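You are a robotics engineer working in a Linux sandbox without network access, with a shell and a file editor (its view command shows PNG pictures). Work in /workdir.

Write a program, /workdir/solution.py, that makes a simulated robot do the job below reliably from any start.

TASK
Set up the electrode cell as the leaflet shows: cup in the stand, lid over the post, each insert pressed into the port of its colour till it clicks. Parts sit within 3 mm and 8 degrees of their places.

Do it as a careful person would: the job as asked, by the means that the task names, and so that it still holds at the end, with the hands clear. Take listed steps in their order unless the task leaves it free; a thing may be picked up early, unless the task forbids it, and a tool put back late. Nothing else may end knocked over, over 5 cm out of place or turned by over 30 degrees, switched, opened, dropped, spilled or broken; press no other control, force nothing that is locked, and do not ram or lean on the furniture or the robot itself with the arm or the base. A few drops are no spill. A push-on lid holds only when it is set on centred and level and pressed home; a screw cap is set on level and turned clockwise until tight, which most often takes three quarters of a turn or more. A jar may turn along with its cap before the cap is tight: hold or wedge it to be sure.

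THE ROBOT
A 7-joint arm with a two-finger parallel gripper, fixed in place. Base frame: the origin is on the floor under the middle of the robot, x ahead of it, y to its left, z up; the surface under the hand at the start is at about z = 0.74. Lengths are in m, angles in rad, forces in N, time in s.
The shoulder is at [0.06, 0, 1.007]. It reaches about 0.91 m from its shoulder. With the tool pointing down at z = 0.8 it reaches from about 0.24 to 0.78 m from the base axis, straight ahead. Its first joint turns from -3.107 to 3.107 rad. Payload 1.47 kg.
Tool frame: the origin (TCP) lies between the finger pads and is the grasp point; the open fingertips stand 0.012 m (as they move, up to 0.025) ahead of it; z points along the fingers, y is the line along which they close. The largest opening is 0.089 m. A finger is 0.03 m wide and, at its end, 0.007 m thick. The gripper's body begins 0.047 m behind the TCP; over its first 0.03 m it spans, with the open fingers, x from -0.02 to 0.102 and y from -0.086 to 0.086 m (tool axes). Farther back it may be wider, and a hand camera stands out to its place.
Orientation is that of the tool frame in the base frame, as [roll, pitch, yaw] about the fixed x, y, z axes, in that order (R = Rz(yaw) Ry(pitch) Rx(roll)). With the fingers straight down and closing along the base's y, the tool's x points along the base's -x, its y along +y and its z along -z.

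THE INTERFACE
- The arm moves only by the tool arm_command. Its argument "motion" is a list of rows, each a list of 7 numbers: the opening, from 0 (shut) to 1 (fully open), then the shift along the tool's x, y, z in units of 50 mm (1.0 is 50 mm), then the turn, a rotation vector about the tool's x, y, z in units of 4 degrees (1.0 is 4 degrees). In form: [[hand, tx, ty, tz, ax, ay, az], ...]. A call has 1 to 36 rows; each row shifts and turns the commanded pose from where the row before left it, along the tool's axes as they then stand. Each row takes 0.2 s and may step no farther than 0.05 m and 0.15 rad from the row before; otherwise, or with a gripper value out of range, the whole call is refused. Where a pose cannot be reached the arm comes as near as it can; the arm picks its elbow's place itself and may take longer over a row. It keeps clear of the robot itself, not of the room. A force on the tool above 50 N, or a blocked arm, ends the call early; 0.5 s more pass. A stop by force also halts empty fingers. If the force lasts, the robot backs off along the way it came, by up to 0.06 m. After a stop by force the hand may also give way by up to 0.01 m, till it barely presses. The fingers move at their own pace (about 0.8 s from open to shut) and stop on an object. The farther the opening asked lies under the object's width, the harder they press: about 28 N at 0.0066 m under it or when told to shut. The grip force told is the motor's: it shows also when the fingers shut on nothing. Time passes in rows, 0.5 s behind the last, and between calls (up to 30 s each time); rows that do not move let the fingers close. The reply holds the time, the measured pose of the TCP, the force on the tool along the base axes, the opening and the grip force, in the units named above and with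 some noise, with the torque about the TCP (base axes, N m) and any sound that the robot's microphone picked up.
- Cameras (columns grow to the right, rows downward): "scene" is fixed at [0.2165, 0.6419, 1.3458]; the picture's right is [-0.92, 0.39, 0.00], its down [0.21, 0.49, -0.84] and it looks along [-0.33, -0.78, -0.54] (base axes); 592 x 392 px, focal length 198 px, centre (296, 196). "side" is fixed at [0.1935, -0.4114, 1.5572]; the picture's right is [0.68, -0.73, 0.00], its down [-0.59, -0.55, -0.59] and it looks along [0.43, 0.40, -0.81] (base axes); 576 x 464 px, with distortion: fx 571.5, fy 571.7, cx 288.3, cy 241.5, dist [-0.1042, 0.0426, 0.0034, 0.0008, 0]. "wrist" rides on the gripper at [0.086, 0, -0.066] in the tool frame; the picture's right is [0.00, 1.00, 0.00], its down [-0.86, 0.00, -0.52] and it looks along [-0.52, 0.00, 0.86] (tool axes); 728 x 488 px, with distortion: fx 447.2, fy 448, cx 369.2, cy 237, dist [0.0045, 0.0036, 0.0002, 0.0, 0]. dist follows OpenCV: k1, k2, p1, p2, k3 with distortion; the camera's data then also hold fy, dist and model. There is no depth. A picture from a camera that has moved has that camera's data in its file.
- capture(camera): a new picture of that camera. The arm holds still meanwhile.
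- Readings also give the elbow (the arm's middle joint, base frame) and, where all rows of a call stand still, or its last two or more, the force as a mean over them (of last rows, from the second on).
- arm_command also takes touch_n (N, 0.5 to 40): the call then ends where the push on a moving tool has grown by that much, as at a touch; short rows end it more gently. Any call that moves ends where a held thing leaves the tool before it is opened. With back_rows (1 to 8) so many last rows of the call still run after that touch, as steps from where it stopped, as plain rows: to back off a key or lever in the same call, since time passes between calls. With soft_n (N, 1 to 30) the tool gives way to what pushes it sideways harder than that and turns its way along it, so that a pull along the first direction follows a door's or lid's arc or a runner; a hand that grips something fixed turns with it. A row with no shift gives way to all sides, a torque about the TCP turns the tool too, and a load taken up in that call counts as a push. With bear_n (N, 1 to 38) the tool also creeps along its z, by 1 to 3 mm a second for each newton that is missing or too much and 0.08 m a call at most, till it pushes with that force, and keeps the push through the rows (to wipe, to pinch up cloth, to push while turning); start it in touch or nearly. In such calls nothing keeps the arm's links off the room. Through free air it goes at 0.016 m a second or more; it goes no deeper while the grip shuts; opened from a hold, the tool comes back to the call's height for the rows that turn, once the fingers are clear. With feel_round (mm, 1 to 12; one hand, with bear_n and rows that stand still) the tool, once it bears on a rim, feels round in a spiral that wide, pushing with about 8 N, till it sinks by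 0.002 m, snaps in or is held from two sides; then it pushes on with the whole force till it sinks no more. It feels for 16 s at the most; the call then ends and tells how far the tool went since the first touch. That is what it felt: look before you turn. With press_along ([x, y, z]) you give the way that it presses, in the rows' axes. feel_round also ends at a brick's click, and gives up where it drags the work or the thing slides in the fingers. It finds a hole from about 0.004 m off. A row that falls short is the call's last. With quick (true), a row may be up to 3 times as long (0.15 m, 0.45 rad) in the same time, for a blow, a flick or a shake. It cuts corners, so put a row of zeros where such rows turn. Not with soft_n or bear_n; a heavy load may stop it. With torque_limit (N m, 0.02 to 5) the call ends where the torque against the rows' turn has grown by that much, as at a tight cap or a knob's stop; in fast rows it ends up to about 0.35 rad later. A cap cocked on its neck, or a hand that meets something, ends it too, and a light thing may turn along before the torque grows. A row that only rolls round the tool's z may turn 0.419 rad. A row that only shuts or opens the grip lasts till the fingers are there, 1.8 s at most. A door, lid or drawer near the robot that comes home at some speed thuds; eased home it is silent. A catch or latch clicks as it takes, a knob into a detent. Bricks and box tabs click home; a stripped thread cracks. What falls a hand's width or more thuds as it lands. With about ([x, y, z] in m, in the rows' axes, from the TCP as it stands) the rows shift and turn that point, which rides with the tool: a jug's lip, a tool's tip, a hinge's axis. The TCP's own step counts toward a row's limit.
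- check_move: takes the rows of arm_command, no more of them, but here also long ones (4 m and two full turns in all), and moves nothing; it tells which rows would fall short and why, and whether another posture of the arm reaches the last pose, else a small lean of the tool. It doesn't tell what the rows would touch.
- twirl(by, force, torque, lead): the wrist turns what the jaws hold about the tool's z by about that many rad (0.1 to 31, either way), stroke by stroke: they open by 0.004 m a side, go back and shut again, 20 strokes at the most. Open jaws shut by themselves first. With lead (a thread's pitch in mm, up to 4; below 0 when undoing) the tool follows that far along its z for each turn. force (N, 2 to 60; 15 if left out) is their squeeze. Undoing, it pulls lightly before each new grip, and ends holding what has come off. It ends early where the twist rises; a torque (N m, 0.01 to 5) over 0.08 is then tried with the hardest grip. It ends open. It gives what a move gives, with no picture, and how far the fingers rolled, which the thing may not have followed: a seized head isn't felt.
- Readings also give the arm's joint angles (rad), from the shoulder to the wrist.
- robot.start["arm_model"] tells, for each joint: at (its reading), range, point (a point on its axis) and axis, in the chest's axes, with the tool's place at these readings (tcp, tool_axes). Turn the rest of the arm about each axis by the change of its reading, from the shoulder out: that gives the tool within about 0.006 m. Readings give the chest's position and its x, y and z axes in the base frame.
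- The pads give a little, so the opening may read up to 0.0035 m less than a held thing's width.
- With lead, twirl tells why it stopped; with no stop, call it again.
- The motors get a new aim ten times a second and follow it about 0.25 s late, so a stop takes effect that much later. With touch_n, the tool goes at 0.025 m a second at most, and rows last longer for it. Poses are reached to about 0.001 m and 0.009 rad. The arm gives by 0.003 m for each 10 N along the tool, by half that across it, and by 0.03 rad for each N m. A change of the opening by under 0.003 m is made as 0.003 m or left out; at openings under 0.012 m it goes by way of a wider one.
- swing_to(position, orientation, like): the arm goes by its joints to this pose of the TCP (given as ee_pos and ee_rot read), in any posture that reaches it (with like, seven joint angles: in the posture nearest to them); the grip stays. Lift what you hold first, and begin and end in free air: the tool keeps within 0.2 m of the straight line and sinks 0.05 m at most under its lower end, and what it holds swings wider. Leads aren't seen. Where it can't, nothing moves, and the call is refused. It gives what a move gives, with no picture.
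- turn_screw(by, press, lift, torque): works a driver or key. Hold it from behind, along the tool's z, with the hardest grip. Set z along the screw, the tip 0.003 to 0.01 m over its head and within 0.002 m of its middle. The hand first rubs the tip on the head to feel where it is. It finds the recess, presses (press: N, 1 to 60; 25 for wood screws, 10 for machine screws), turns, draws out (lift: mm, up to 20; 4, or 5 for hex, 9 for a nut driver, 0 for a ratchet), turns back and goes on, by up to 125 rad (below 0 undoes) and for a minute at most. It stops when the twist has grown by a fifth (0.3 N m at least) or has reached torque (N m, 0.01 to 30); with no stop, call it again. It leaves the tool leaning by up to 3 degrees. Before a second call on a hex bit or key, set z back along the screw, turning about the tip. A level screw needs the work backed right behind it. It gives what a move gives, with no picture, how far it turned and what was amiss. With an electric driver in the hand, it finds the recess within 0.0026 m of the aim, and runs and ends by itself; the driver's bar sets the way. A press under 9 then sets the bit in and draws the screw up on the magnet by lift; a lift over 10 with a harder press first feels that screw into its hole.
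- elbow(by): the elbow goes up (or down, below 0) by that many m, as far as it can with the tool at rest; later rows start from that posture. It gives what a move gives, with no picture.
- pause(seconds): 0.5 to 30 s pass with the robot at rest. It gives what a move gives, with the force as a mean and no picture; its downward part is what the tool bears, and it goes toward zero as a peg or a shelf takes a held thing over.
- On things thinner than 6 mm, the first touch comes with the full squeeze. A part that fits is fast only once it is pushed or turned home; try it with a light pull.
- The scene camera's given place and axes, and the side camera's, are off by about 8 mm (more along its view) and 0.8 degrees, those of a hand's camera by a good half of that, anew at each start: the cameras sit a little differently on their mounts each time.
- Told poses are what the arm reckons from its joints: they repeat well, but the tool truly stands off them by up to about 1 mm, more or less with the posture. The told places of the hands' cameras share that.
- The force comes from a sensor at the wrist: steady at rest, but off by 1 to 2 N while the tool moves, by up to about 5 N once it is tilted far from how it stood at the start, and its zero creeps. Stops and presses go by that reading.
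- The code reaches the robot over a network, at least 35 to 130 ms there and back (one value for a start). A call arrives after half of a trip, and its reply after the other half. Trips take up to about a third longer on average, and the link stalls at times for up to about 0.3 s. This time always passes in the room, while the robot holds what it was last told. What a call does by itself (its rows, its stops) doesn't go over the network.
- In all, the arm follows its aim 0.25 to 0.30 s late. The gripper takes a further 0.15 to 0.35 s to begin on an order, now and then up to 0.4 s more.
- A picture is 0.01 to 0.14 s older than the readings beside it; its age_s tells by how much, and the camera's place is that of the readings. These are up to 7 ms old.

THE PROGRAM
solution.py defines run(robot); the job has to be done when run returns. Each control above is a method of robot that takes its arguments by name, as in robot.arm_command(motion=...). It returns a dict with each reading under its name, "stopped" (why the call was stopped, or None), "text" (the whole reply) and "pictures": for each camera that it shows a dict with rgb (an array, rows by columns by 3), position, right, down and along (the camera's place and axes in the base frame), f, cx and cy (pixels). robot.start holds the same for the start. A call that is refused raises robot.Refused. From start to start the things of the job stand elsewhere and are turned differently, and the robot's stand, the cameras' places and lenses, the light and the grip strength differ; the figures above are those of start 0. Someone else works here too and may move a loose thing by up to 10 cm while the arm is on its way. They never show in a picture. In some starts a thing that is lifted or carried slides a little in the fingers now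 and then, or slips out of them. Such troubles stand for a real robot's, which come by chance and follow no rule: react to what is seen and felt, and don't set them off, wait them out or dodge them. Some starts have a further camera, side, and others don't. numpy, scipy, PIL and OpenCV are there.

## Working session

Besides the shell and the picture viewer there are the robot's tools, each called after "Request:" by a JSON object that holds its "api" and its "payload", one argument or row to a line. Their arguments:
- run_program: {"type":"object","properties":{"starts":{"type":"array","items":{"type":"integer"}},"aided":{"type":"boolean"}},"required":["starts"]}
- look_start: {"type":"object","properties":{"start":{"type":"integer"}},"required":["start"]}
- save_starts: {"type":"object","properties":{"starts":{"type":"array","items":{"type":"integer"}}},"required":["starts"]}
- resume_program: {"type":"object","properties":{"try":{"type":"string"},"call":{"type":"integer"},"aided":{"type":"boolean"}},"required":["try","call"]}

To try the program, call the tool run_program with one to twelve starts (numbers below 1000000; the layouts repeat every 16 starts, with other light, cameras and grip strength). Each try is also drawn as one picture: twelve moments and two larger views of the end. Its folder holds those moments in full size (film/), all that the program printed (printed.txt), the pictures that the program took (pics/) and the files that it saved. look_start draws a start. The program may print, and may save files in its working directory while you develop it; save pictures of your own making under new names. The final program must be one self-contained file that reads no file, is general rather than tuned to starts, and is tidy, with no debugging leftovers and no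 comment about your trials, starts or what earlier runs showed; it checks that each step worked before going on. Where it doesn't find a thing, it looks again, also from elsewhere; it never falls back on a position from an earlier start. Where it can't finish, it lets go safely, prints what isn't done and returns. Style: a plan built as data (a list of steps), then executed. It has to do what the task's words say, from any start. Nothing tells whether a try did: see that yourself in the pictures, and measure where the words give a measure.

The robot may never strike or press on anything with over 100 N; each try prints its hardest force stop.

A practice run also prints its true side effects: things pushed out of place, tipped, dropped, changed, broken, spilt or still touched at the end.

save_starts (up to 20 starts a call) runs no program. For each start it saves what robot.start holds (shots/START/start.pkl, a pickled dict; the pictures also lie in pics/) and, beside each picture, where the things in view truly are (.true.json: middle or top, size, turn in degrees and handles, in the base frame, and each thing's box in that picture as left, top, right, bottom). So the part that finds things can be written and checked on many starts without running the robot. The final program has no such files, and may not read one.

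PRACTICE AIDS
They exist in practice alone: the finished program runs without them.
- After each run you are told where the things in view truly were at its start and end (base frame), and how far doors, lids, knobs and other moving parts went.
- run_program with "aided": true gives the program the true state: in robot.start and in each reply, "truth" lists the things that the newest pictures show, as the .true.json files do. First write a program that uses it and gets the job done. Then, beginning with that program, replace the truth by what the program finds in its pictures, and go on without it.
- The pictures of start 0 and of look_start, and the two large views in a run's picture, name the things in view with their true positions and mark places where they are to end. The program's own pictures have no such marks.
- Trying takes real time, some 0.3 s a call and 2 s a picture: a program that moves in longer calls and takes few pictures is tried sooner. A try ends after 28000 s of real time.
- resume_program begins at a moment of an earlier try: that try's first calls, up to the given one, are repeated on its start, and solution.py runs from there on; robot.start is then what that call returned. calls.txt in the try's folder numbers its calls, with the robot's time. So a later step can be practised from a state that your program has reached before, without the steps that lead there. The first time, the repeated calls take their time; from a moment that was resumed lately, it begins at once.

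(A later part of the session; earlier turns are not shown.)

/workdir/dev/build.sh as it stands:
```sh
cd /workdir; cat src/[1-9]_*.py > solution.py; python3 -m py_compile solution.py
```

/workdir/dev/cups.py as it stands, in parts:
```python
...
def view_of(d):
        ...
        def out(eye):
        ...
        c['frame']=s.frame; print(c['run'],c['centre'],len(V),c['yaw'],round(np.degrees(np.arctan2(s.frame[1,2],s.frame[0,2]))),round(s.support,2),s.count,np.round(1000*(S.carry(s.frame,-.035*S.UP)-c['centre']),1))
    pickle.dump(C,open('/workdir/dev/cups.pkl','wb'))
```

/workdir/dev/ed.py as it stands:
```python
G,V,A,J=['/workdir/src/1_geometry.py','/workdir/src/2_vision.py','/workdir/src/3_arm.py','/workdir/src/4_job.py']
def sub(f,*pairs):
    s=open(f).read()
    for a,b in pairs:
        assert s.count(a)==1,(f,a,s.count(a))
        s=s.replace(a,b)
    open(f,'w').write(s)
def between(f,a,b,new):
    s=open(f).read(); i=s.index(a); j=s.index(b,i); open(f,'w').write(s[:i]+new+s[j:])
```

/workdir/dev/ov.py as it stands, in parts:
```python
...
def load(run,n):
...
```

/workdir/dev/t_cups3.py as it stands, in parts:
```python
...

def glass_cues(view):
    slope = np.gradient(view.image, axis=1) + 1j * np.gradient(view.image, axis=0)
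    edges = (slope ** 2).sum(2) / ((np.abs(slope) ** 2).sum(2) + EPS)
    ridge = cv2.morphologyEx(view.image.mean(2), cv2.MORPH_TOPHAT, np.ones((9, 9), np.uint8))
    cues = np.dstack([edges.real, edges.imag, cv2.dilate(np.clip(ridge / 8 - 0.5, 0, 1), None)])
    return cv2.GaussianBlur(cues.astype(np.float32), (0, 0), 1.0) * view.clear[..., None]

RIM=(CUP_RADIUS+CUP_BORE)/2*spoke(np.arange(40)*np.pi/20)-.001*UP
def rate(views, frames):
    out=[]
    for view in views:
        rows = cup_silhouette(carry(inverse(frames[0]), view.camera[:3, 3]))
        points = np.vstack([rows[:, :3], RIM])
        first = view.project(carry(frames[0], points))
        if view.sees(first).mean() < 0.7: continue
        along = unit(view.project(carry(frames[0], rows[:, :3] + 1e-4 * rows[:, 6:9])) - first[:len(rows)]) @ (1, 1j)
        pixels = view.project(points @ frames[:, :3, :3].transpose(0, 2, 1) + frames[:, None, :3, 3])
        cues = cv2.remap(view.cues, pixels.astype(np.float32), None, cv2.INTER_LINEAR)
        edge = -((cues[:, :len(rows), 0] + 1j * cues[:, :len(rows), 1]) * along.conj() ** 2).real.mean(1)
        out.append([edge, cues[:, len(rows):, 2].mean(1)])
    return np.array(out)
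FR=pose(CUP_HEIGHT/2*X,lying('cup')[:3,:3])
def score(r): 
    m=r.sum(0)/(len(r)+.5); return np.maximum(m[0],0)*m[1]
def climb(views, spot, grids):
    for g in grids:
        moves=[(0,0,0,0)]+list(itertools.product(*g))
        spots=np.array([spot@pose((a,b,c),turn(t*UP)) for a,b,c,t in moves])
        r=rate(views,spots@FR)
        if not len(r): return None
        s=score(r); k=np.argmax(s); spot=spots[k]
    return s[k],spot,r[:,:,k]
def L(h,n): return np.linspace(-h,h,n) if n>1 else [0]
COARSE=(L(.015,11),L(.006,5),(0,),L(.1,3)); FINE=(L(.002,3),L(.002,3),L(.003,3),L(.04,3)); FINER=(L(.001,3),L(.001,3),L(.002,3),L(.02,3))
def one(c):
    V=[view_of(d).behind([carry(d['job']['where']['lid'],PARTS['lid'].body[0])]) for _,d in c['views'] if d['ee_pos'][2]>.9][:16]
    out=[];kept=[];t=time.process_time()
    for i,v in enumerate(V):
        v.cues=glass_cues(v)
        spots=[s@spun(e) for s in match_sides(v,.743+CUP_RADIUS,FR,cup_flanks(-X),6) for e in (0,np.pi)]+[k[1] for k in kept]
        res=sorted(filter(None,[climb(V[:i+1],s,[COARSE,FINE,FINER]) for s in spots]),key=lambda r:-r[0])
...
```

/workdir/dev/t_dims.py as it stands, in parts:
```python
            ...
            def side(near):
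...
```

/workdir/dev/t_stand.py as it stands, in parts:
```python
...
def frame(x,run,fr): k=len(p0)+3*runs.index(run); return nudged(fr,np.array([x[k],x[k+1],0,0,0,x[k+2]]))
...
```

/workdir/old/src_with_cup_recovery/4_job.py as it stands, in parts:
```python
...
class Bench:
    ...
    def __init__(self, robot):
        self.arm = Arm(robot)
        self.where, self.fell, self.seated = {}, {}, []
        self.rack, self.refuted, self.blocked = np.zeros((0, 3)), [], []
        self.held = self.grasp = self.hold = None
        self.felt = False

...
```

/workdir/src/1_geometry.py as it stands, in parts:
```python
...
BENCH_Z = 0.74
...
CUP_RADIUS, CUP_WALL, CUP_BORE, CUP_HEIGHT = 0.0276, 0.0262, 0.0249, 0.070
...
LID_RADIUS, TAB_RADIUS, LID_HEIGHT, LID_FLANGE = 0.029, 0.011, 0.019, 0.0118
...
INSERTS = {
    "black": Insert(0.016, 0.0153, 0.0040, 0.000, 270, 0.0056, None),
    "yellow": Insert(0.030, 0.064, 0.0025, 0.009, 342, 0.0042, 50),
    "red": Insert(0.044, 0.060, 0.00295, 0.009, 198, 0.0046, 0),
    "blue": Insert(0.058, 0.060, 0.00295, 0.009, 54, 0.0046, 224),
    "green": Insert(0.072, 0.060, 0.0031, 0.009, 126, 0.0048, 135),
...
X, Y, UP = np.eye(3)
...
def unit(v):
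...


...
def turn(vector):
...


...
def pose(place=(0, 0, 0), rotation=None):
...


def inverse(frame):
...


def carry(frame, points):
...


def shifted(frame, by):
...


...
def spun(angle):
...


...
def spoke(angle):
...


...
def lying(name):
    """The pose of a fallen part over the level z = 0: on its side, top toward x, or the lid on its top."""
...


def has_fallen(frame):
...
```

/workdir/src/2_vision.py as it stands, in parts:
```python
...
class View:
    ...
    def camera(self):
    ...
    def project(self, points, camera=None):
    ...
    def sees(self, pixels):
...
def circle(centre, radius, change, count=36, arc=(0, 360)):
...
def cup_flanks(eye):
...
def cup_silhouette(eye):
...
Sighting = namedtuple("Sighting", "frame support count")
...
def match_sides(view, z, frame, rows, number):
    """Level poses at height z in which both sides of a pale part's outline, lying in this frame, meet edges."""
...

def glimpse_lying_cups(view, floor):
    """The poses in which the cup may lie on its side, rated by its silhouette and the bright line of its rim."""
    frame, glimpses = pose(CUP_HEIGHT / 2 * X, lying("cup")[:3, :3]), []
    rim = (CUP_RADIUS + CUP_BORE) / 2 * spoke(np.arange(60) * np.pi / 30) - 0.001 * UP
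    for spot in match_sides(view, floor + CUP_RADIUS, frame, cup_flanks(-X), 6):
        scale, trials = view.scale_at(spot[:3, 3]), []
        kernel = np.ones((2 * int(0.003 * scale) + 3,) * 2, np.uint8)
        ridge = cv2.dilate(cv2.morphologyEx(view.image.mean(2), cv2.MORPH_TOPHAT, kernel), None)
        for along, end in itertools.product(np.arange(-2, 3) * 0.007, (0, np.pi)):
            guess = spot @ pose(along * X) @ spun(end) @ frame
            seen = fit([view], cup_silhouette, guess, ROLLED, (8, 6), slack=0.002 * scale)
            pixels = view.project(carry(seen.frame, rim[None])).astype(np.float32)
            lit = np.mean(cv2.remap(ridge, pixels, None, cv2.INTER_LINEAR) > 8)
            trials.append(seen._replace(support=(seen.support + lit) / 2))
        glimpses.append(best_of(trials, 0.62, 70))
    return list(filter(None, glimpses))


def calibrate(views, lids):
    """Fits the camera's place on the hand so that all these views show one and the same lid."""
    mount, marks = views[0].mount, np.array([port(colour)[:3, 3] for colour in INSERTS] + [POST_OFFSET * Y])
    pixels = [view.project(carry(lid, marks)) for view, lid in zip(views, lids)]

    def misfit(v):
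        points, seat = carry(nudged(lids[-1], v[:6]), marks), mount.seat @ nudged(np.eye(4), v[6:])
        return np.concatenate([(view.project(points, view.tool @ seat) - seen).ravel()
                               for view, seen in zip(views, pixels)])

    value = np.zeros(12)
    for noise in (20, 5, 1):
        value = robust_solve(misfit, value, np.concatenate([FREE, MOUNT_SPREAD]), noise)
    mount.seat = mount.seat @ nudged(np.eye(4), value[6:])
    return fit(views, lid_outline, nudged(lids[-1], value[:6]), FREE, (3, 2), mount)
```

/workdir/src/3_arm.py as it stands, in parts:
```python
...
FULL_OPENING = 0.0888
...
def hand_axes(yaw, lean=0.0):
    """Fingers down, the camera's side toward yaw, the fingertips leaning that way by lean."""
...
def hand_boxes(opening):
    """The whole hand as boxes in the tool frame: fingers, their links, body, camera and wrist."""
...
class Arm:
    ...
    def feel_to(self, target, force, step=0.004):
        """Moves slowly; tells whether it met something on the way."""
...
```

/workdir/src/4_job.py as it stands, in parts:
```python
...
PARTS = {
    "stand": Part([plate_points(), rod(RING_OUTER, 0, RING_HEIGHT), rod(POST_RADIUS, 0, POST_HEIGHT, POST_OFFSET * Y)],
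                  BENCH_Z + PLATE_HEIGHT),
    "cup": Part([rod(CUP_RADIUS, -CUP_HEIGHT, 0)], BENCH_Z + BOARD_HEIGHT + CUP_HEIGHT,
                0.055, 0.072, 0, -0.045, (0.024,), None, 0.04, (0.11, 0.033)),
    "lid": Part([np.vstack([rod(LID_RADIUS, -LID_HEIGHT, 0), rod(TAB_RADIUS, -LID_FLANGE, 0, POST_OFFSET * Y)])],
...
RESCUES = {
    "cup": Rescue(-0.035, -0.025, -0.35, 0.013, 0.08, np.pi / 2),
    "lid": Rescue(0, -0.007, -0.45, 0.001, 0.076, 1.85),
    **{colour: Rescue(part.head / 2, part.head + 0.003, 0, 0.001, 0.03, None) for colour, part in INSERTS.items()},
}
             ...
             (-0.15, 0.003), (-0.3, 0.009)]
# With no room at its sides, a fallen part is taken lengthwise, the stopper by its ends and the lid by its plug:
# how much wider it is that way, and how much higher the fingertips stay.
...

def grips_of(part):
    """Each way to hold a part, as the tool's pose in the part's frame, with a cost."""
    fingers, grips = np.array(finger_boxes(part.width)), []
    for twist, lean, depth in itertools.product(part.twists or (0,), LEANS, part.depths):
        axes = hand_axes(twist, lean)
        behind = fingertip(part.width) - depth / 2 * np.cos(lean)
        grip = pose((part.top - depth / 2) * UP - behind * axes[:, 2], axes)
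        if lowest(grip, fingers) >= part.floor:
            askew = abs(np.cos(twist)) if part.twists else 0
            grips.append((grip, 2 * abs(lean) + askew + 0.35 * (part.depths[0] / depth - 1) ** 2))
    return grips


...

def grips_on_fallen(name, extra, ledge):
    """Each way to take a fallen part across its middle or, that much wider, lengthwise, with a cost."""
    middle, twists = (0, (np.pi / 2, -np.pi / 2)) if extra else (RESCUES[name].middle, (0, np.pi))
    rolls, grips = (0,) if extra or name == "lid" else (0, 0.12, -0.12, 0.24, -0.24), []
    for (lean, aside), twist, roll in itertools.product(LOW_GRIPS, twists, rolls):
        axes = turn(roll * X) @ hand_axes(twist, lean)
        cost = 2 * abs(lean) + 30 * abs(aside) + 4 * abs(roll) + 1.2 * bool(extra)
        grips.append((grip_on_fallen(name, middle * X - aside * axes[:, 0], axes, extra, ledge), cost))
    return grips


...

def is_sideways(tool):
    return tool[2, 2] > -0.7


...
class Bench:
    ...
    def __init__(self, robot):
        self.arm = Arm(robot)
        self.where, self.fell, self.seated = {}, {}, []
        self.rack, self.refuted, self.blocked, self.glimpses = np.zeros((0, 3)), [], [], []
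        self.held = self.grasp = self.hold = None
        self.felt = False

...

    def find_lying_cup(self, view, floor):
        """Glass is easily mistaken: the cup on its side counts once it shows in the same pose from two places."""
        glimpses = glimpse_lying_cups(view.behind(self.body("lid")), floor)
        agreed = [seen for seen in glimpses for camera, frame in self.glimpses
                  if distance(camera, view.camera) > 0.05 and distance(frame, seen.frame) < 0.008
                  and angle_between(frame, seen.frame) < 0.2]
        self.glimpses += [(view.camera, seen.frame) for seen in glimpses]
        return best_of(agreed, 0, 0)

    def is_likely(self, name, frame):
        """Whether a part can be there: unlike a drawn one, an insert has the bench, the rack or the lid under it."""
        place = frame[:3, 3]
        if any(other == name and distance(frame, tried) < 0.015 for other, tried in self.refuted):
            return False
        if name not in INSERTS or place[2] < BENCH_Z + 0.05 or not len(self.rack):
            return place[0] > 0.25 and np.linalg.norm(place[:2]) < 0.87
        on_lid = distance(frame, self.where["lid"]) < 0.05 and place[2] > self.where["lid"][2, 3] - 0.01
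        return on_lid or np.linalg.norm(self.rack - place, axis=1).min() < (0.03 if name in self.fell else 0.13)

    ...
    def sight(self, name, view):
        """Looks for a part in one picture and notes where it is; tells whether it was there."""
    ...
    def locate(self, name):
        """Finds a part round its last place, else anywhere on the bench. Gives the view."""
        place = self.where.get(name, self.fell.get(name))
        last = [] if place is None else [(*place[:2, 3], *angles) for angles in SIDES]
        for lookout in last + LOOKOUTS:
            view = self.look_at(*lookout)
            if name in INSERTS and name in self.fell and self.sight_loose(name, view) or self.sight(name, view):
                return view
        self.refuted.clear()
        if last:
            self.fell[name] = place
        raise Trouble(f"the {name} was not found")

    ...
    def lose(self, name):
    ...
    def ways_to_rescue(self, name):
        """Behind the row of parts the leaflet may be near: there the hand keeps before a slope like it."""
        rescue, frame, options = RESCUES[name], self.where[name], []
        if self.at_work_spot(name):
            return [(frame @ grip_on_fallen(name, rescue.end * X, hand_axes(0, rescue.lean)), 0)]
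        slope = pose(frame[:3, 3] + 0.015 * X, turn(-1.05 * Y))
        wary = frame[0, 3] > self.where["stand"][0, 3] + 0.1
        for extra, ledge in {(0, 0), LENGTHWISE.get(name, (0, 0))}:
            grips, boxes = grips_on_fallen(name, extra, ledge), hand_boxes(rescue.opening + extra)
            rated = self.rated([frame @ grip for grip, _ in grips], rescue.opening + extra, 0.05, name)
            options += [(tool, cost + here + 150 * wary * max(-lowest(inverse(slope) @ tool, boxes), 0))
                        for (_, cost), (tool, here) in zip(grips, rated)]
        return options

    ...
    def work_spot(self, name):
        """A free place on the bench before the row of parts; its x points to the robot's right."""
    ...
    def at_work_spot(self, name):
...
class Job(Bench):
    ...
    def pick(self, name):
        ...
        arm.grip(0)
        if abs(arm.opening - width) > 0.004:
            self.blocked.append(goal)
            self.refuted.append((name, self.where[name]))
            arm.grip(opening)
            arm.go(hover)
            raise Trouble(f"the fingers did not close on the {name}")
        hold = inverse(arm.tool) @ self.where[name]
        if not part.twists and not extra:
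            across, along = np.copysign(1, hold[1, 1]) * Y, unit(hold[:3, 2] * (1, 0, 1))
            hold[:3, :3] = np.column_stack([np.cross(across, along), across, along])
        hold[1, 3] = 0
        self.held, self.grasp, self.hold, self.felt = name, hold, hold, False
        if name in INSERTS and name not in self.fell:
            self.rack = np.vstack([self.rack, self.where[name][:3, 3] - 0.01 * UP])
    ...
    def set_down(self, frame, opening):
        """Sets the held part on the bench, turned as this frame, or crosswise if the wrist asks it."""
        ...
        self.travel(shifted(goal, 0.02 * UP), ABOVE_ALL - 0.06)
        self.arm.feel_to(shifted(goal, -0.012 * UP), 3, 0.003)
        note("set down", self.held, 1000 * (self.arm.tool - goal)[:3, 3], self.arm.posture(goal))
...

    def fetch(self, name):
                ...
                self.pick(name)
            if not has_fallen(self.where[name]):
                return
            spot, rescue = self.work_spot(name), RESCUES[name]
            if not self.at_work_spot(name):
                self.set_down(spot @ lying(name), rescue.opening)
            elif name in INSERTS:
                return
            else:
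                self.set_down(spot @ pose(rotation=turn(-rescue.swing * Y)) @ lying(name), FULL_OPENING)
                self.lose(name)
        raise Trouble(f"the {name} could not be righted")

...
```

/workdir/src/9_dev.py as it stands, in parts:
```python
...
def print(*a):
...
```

View /tmp/a.png

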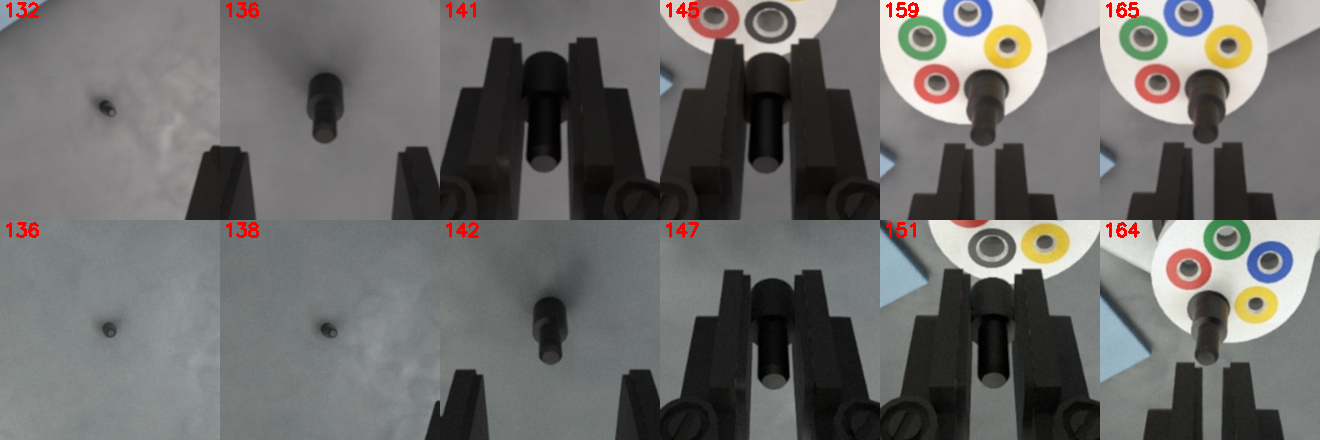

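```bash
cd /workdir; python3 - <<'E'
import sys; sys.path.insert(0,'/workdir/dev')
from ed import *
between(V,"def glimpse_lying_cups(","def calibrate(",'''def glass_cues(view):
    """For each pixel, however faint: the direction of an edge, as a doubled angle, and any thin bright line."""
    slope = np.gradient(view.image, axis=1) + 1j * np.gradient(view.image, axis=0)
    edges = (slope ** 2).sum(2) / ((np.abs(slope) ** 2).sum(2) + 6)
    ridge = cv2.morphologyEx(view.image.mean(2), cv2.MORPH_TOPHAT, np.ones((9, 9), np.uint8))
    cues = np.dstack([edges.real, edges.imag, cv2.dilate(np.clip(ridge / 8 - 0.5, 0, 1), None)])
    return cv2.GaussianBlur(cues.astype(np.float32), (0, 0), 1.0) * view.clear[..., None]


def cup_evidence(view, cues, frames):
    """How well the cup's silhouette and its bright rim show in each of these like poses; None if out of sight."""
    rows = cup_silhouette(carry(inverse(frames[0]), view.camera[:3, 3]))
    rim = (CUP_RADIUS + CUP_BORE) / 2 * spoke(np.arange(40) * np.pi / 20) - 0.001 * UP
    pixels = view.project(np.array([carry(frame, np.vstack([rows[:, :3], rim])) for frame in frames]))
    if view.sees(pixels[0]).mean() < 0.7:
        return None
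    along = unit(view.project(carry(frames[0], rows[:, :3] + 1e-4 * rows[:, 6:9])) - pixels[0, :len(rows)]) @ (1, -1j)
    found = cv2.remap(cues, pixels.astype(np.float32), None, cv2.INTER_LINEAR)
    return -(found[:, :len(rows)] @ (1, 1j, 0) * along ** 2).real.mean(1), found[:, len(rows):, 2].mean(1)


class LyingCupFinder:
    """Finds the cup on its side. Glass is faint and easily mistaken, so all pictures shown to it count together."""

    FRAME = pose(CUP_HEIGHT / 2 * X, lying("cup")[:3, :3])
    TRIALS = [[pose((x, y, z), turn(angle * UP)) for x, y, z, angle in itertools.product(*ranges)] for ranges in (
        (np.arange(-5, 6) * 0.003, np.arange(-2, 3) * 0.003, (0,), (-0.1, 0, 0.1)),
        np.outer((0.002, 0.002, 0.003, 0.04), (-1, 0, 1)), np.outer((0.001, 0.001, 0.002, 0.02), (-1, 0, 1)))]

    def __init__(self):
        self.pictures, self.spots = [], []

    def climb(self, spot):
        """The best pose near this one: its score, the pose, and whether the last and another picture bear it out."""
        for trials in self.TRIALS:
            spots = spot @ np.array([np.eye(4), *trials])
            shown = [cup_evidence(*picture, spots @ self.FRAME) for picture in self.pictures]
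            evidence = np.array([part for part in shown if part])
            if not len(evidence):
                return 0, spot, False
            scores = (evidence.sum(0) / (len(evidence) + 0.5)).prod(0)
            spot, last = spots[scores.argmax()], evidence[-1, :, scores.argmax()].prod()
        return scores.max(), spot, len(evidence) > 1 and bool(shown[-1]) and last > 0.12

    def __call__(self, view, floor):
        self.pictures.append((view, glass_cues(view)))
        spots = match_sides(view, floor + CUP_RADIUS, self.FRAME, cup_flanks(-X), 6)
        climbed = [self.climb(spot) for spot in self.spots + spots + [spot @ spun(np.pi) for spot in spots]]
        climbed.sort(key=lambda result: -result[0])
        self.spots = [spot for _, spot, _ in climbed[:4]]
        score, spot, borne_out = climbed[0]
        return Sighting(spot @ self.FRAME, score, 1) if score > 0.22 and borne_out else None


''')
between(J,"    def find_lying_cup(self","    def is_likely","")
sub(J,
("self.rack, self.refuted, self.blocked, self.glimpses = np.zeros((0, 3)), [], [], []\n","self.rack, self.refuted, self.blocked = np.zeros((0, 3)), [], []\n        self.find_lying_cup = LyingCupFinder()\n"),
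("""        place = self.where.get(name, self.fell.get(name))
""","""        place, self.find_lying_cup = self.where.get(name, self.fell.get(name)), LyingCupFinder()
"""),
('''        for extra, ledge in {(0, 0), LENGTHWISE.get(name, (0, 0))}:
            grips, boxes = grips_on_fallen(name, extra, ledge), hand_boxes(rescue.opening + extra)
            rated = self.rated([frame @ grip for grip, _ in grips], rescue.opening + extra, 0.05, name)
''','''        for way in filter(None, [(0, rescue.middle, 0), LENGTHWISE.get(name)]):
            grips, opening = grips_on_fallen(name, *way), min(rescue.opening + way[0], FULL_OPENING)
            rated, boxes = self.rated([frame @ grip for grip, _ in grips], opening, 0.05, name), hand_boxes(opening)
'''),
("def grips_on_fallen(name, extra, ledge):","def grips_on_fallen(name, extra, middle, ledge):"),
("    middle, twists = (0, (np.pi / 2, -np.pi / 2)) if extra else (RESCUES[name].middle, (0, np.pi))\n","    twists = (np.pi / 2, -np.pi / 2) if extra else (0, np.pi)\n"),
("""        hold[1, 3] = 0
""","""        if not lengthwise:
            hold[1, 3] = 0
"""),
("if not part.twists and not extra:","if not part.twists and not lengthwise:"),
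("self.arm.feel_to(shifted(goal, -0.012 * UP), 3, 0.003)","self.arm.feel_to(shifted(goal, -0.02 * UP), 3, 0.003)"),
('''            if not has_fallen(self.where[name]):
                return
            spot, rescue = self.work_spot(name), RESCUES[name]
            if not self.at_work_spot(name):
''','''            spot, rescue = self.work_spot(name), RESCUES[name]
            if stands_on_head(name, self.where[name]):
                self.set_down(spot @ pose(rotation=hand_axes(0, 0.75)) @ self.hold, rescue.opening)
                self.lose(name)
            elif not has_fallen(self.where[name]):
                return
            elif not self.at_work_spot(name):
'''),
('''def is_sideways(tool):''','''def stands_on_head(name, frame):
    """A stopper that seems upright, with no room for its stem under it, is upside down and has to be tipped over."""
    return name == "black" and not has_fallen(frame) and frame[2, 3] < BENCH_Z + INSERTS[name].stem - 0.004


def is_sideways(tool):'''),
)
between(J,"# With no room at its sides, a fallen","\n\ndef grips_of",'''# With no room at its sides, a fallen part is taken lengthwise: by its ends, or the lid by its plug.
# How much wider it is that way, where its middle is, and how much higher the fingertips stay.
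LENGTHWISE = {"cup": (CUP_HEIGHT - PARTS["cup"].width, -CUP_HEIGHT / 2, 0),
              "lid": (2 * CUP_BORE - PARTS["lid"].width, 0, LID_FLANGE),
              "black": (INSERTS["black"].head + INSERTS["black"].stem - PARTS["black"].width, 0, 0)}
''')
E
sh dev/build.sh; cat > dev/t_cups4.py <<'E'
from cups import *
from multiprocessing import Pool
import time
C=pickle.load(open('/workdir/dev/cups.pkl','rb'))
def one(c):
    f=S.LyingCupFinder(); row=[]; t=time.process_time(); V=[view_of(d) for _,d in c['views']]; hits=0
    for k,v in enumerate(V):
        s=f(v,.743)
        if s:
            row.append(f"{k}:{s.support:.2f}({1000*np.linalg.norm(S.carry(s.frame,-.035*S.UP)-c['centre']):.0f}mm {np.degrees(np.arccos(np.clip(s.frame[:3,2]@c['frame'][:3,2],-1,1))):.0f})"); hits+=1
            if hits==2: break
    return f"{c['run']} {(time.process_time()-t)/(k+1):.1f}s "+' '.join(row)
if __name__=='__main__':
    for r in Pool(2).imap(one,C,1): print(r)
E
cd dev; OMP_NUM_THREADS=1 python3 t_cups4.py
```

```text
012_start32 1.0s 1:0.30(7mm 1) 2:0.35(7mm 1)
012_start33 0.8s 1:0.37(2mm 1)
012_start33 1.0s 1:0.33(1mm 180) 2:0.34(1mm 180)
012_start38 1.0s 1:0.32(2mm 1) 2:0.36(3mm 1)
012_start44 1.1s 3:0.25(3mm 2) 4:0.25(4mm 2)
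015_start79 1.1s 2:0.44(1mm 0) 4:0.51(3mm 1)
016_start80 1.2s 1:0.28(3mm 1) 3:0.37(3mm 1)
016_start82 1.1s 1:0.44(1mm 2) 2:0.49(1mm 2)
016_start82 0.9s 1:0.28(1mm 2) 2:0.38(1mm 1)
016_start82 0.9s 1:0.30(1mm 3) 2:0.39(1mm 3)
016_start82 0.9s 1:0.28(1mm 1) 2:0.36(1mm 1)
016_start86 1.2s 2:0.24(10mm 1) 3:0.31(3mm 1)
016_start88 1.1s 1:0.30(3mm 178) 2:0.38(2mm 180)
016_start88 0.8s 1:0.22(1mm 178) 2:0.30(1mm 178)
016_start88 0.8s 1:0.28(1mm 2) 2:0.37(1mm 2)
016_start88 0.9s 1:0.43(1mm 177) 2:0.44(1mm 177)
016_start88 0.9s 1:0.26(4mm 2) 2:0.38(1mm 2)
016_start95 1.3s 1:0.30(1mm 3) 2:0.35(1mm 3)
016_start95 1.1s 1:0.27(1mm 3) 2:0.32(1mm 3)
026_start301 1.0s 1:0.45(2mm 3) 2:0.43(1mm 1)
026_start301 0.8s 1:0.31(2mm 179) 2:0.34(2mm 179)
029_start330 1.2s 1:0.36(1mm 2) 2:0.39(1mm 2)
029_start330 0.9s 1:0.26(2mm 1) 2:0.26(3mm 1)
033_start353 1.2s 3:0.24(328mm 102) 4:0.26(329mm 145)
033_start359 1.2s 3:0.23(215mm 167) 4:0.30(2mm 179)
```

```bash
cd /workdir/dev; cat > /tmp/t.py <<'E'
import sys; sys.path.insert(0,'/workdir/dev')
from cups import *
C=pickle.load(open('/workdir/dev/cups.pkl','rb')); ims=[]
for i in (2,12,13,15,20,23,24):
    c=C[i]; f=S.LyingCupFinder(); hits=0
    for k,(n,d) in enumerate(c['views'][:6]):
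        v=view_of(d); s=f(v,.743)
        if s and (i>22 or hits==0):
            hits+=1
            im=cv2.imdecode(d['rgb'],1)[:,:,::-1].copy()
            for p in v.project(S.carry(s.frame,S.CUP_RADIUS*S.spoke(np.arange(12)*np.pi/6))): cv2.circle(im,tuple(p.round().astype(int)),1,(0,0,255),-1)
            for p in v.project(S.carry(s.frame,S.cup_silhouette(S.carry(S.inverse(s.frame),v.camera[:3,3]))[::5,:3])): cv2.circle(im,tuple(p.round().astype(int)),1,(0,200,0),-1)
            p=v.project(S.carry(s.frame,-.035*S.UP)).round().astype(int); im=cv2.copyMakeBorder(im,80,80,80,80,0)
            cr=cv2.resize(im[p[1]:p[1]+160,p[0]:p[0]+160],None,fx=1.6,fy=1.6); cv2.putText(cr,f"{c['run'][-3:]}:{n} {s.support:.2f}",(2,14),0,.5,(0,0,255),1); ims.append(cr)
            print(c['run'],n,np.round(s.frame[:3,3],3),round(s.support,2))
while len(ims)%6: ims.append(np.zeros_like(ims[0]))
cv2.imwrite('/tmp/a.png',np.vstack([np.hstack(ims[i:i+6]) for i in range(0,len(ims),6)]))
E
python3 /tmp/t.py
```

```text
012_start33 78 [0.376 0.151 0.768] 0.33
016_start88 54 [0.435 0.25  0.766] 0.3
016_start88 192 [0.345 0.314 0.768] 0.22
016_start88 236 [0.318 0.261 0.768] 0.43
026_start301 77 [0.334 0.336 0.77 ] 0.31
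033_start353 58 [0.51  0.221 0.761] 0.24
033_start353 61 [0.497 0.23  0.761] 0.26
033_start353 64 [0.498 0.23  0.758] 0.28
033_start359 58 [0.552 0.37  0.758] 0.23
033_start359 61 [0.767 0.31  0.766] 0.3
033_start359 64 [0.766 0.31  0.766] 0.33
```

View /tmp/a.png

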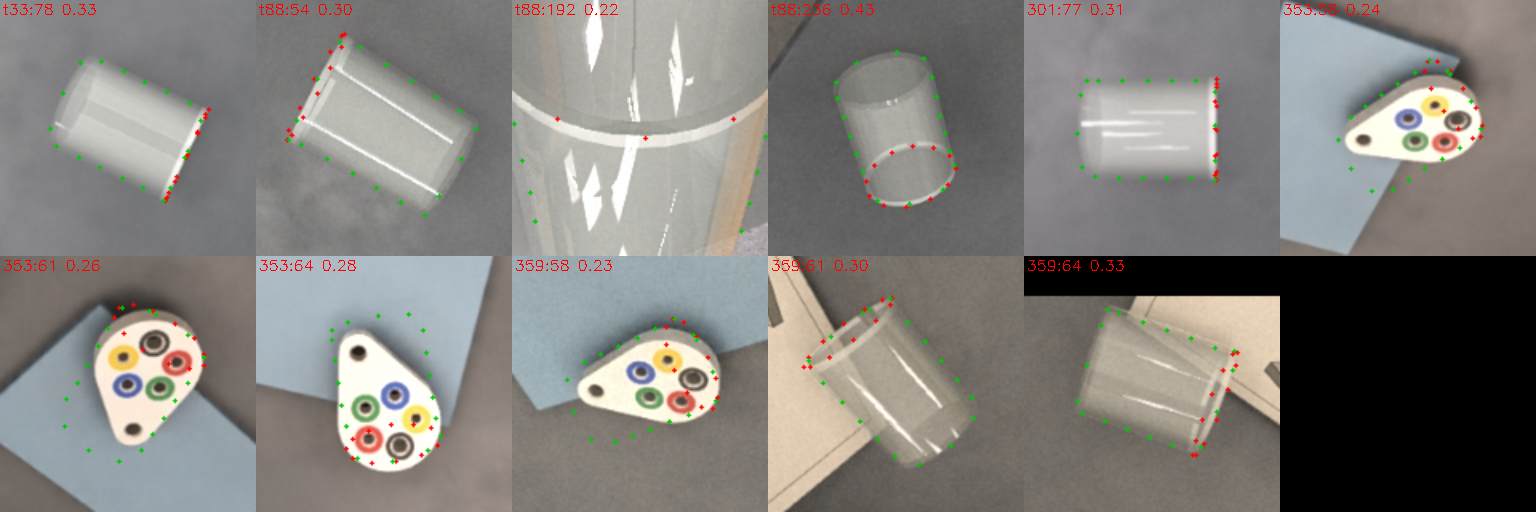

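```bash
cd /workdir; ls; wc -l src/*.py; ls dev; ls runs | tail -30
```

```text
__pycache__
dev
old
pics
runs
shots
solution.py
src
start0
  178 src/1_geometry.py
  538 src/2_vision.py
  207 src/3_arm.py
  825 src/4_job.py
   65 src/9_dev.py
 1813 total
a.png
after.py
after2.py
b.png
base.py
build.sh
c.png
clean.py
crops.py
cups.pkl
cups.py
ed.py
g_lid.py
g_rk.py
g_st.py
g_st2.py
jv.py
lib.py
m0.npy
m_scene.png
m_side.png
m_wrist.png
mk_resume.py
mont.py
ov.py
pics.py
s_.py
show.py
stats.py
sumr.py
t1.py
t_black.py
t_calsim.py
t_cost.py
t_cup.py
t_cup2.py
t_cups.py
t_cups2.py
t_cups3.py
t_cups4.py
t_dims.py
t_fallen.py
t_false.py
t_false2.py
t_find.py
t_grips.py
t_hand.py
t_hold.py
t_hold2.py
t_land.py
t_loose.py
t_plan.py
t_post.py
t_stand.py
t_tmp.py
vis0.py
x_drop.py
x_giveup.py
x_land.py
x_resume.py
x_tight.py
029_start334
029_start335
029_start336
029_start337
029_start338
029_start339
030_start340
030_start341
030_start342
030_start343
030_start344
030_start345
030_start346
030_start347
030_start348
030_start349
031_start331
032_start331
033_start350
033_start351
033_start352
033_start353
033_start354
033_start355
033_start356
033_start357
033_start358
033_start359
033_start360
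033_start361
```

```bash
cd /workdir; cat src/1_geometry.py
```

```text
"""Sets up the electrode cell: cup in the stand, lid over the post, five inserts in their ports.

All seeing is done with the wrist camera: outlines of the known parts are fitted to the edges
in its pictures. Poses are 4x4 matrices in the base frame; lengths are in m.
"""
import copy
import itertools
from collections import namedtuple
from contextlib import suppress
from functools import partial

import cv2
import numpy as np
from scipy.spatial.transform import Rotation

# ---------------------------------------------------------------- the parts

BENCH_Z = 0.74
BOARD_HEIGHT = 0.008

# Stand: origin in the middle of the ring's floor, y toward the post.
PLATE_HALF, PLATE_SHIFT, PLATE_HEIGHT = 0.0593, 0.005, 0.022
RING_OUTER, RING_INNER, RING_HEIGHT = 0.0348, 0.02825, 0.0201
POST_OFFSET, POST_RADIUS, POST_HEIGHT = 0.043, 0.0038, 0.092

# Cup: origin in the middle of the rim.
CUP_RADIUS, CUP_WALL, CUP_BORE, CUP_HEIGHT = 0.0276, 0.0262, 0.0249, 0.070

# Lid: origin on the top face amid the ports, y toward the hole for the post.
LID_RADIUS, TAB_RADIUS, LID_HEIGHT, LID_FLANGE = 0.029, 0.011, 0.019, 0.0118
PORT_CIRCLE, PORT_RADIUS, POST_HOLE = 0.0155, 0.0083, 0.0046

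# Inserts: origin under the head, where it rests on the rack or the lid.
HEAD_RADIUS = 0.0064
RACK_HEIGHT = 0.0755
Insert = namedtuple("Insert", "head stem stem_radius pin port_angle port_bore hue")
INSERTS = {
    "black": Insert(0.016, 0.0153, 0.0040, 0.000, 270, 0.0056, None),
    "yellow": Insert(0.030, 0.064, 0.0025, 0.009, 342, 0.0042, 50),
    "red": Insert(0.044, 0.060, 0.00295, 0.009, 198, 0.0046, 0),
    "blue": Insert(0.058, 0.060, 0.00295, 0.009, 54, 0.0046, 224),
    "green": Insert(0.072, 0.060, 0.0031, 0.009, 126, 0.0048, 135),
}
COLOURS = [name for name, part in INSERTS.items() if part.hue is not None]

# ---------------------------------------------------------------- geometry

X, Y, UP = np.eye(3)


class Trouble(Exception):
    """A step did not go as it should."""


class Blocked(Trouble):
    """The arm did not get to a pose: it is out of reach, or something is in the way."""


def unit(v):
    return v / (np.linalg.norm(v, axis=-1, keepdims=True) + 1e-12)


def wrap(angle):
    return (angle + np.pi) % (2 * np.pi) - np.pi


def turn(vector):
    return cv2.Rodrigues(np.asarray(vector, float))[0]


def turn_vector(rotation):
    return Rotation.from_matrix(rotation).as_rotvec()


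def turn_onto(a, b):
    """The least rotation that takes direction a to direction b."""
    axis = np.cross(a, b)
    return turn(unit(axis) * np.arctan2(np.linalg.norm(axis), a @ b))


def pose(place=(0, 0, 0), rotation=None):
    out = np.eye(4)
    out[:3, 3] = place
    if rotation is not None:
        out[:3, :3] = rotation
    return out


def inverse(frame):
    return pose(-frame[:3, 3] @ frame[:3, :3], frame[:3, :3].T)


def carry(frame, points):
    return np.asarray(points) @ frame[:3, :3].T + frame[:3, 3]


def shifted(frame, by):
    return pose(frame[:3, 3] + by, frame[:3, :3])


def nudged(frame, change):
    """The frame shifted by change[:3] and turned about its origin by change[3:]."""
    return pose(frame[:3, 3] + change[:3], turn(change[3:]) @ frame[:3, :3])


def halfway(a, b):
    return nudged(a, np.concatenate([(b - a)[:3, 3], turn_vector(b[:3, :3] @ a[:3, :3].T)]) / 2)


def distance(a, b):
    return float(np.linalg.norm(a[:3, 3] - b[:3, 3]))


def angle_between(a, b):
    return float(np.linalg.norm(turn_vector(a[:3, :3].T @ b[:3, :3])))


def tilt(frame):
    return float(np.arccos(np.clip(frame[2, 2], -1, 1)))


def heading(frame):
    """The turn about the vertical, read from the frame's y axis."""
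    return float(np.arctan2(-frame[0, 1], frame[1, 1]))


def spun(angle):
    return pose(rotation=turn(angle * UP))


def turned_about(frame, point, vector):
    """The frame turned about a point, by a rotation vector."""
    return pose(point, turn(vector)) @ shifted(frame, -np.asarray(point))


def spoke(angle):
    angle = np.asarray(angle, float)
    return np.stack([np.cos(angle), np.sin(angle), np.zeros_like(angle)], -1)


def box(xs, ys, zs):
    return np.array(list(itertools.product(xs, ys, zs)))


def rod(radius, low, high, centre=(0, 0, 0)):
    """Points on a cylinder along z."""
    rim = radius * spoke(np.linspace(0, 2 * np.pi, 8 + int(600 * radius), endpoint=False)) + centre
    return np.vstack([rim + z * UP for z in np.linspace(low, high, 2 + int((high - low) / 0.012))])


def port(colour):
    return pose(PORT_CIRCLE * spoke(np.radians(INSERTS[colour].port_angle)))


def lying(name):
    """The pose of a fallen part over the level z = 0: on its side, top toward x, or the lid on its top."""
    if name == "lid":
        return pose(rotation=np.column_stack([-Y, -X, -UP]))
    return pose((CUP_RADIUS if name == "cup" else HEAD_RADIUS) * UP, turn(np.pi / 2 * Y))


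def has_fallen(frame):
    return tilt(frame) > 0.9


def fingertip(opening):
    """How far the fingertips stand ahead of the TCP; they swing on 55 mm links."""
    return np.sqrt(0.055 ** 2 - (opening / 2 - 0.009) ** 2) - 0.030


def finger_boxes(opening):
    """The fingers' pads, backs and knuckles as boxes in the tool frame: (x, y, z) ranges."""
    tip, inner = fingertip(opening), opening / 2
    parts = [(0.0155, 0.007, tip - 0.014, tip), (0.0155, 0.012, tip - 0.040, tip - 0.014),
             (0.0185, 0.024, tip - 0.060, tip - 0.036)]
    return [((-half, half), tuple(sorted((side * inner, side * (inner + thick)))), (back, front))
            for side in (-1, 1) for half, thick, back, front in parts]
```

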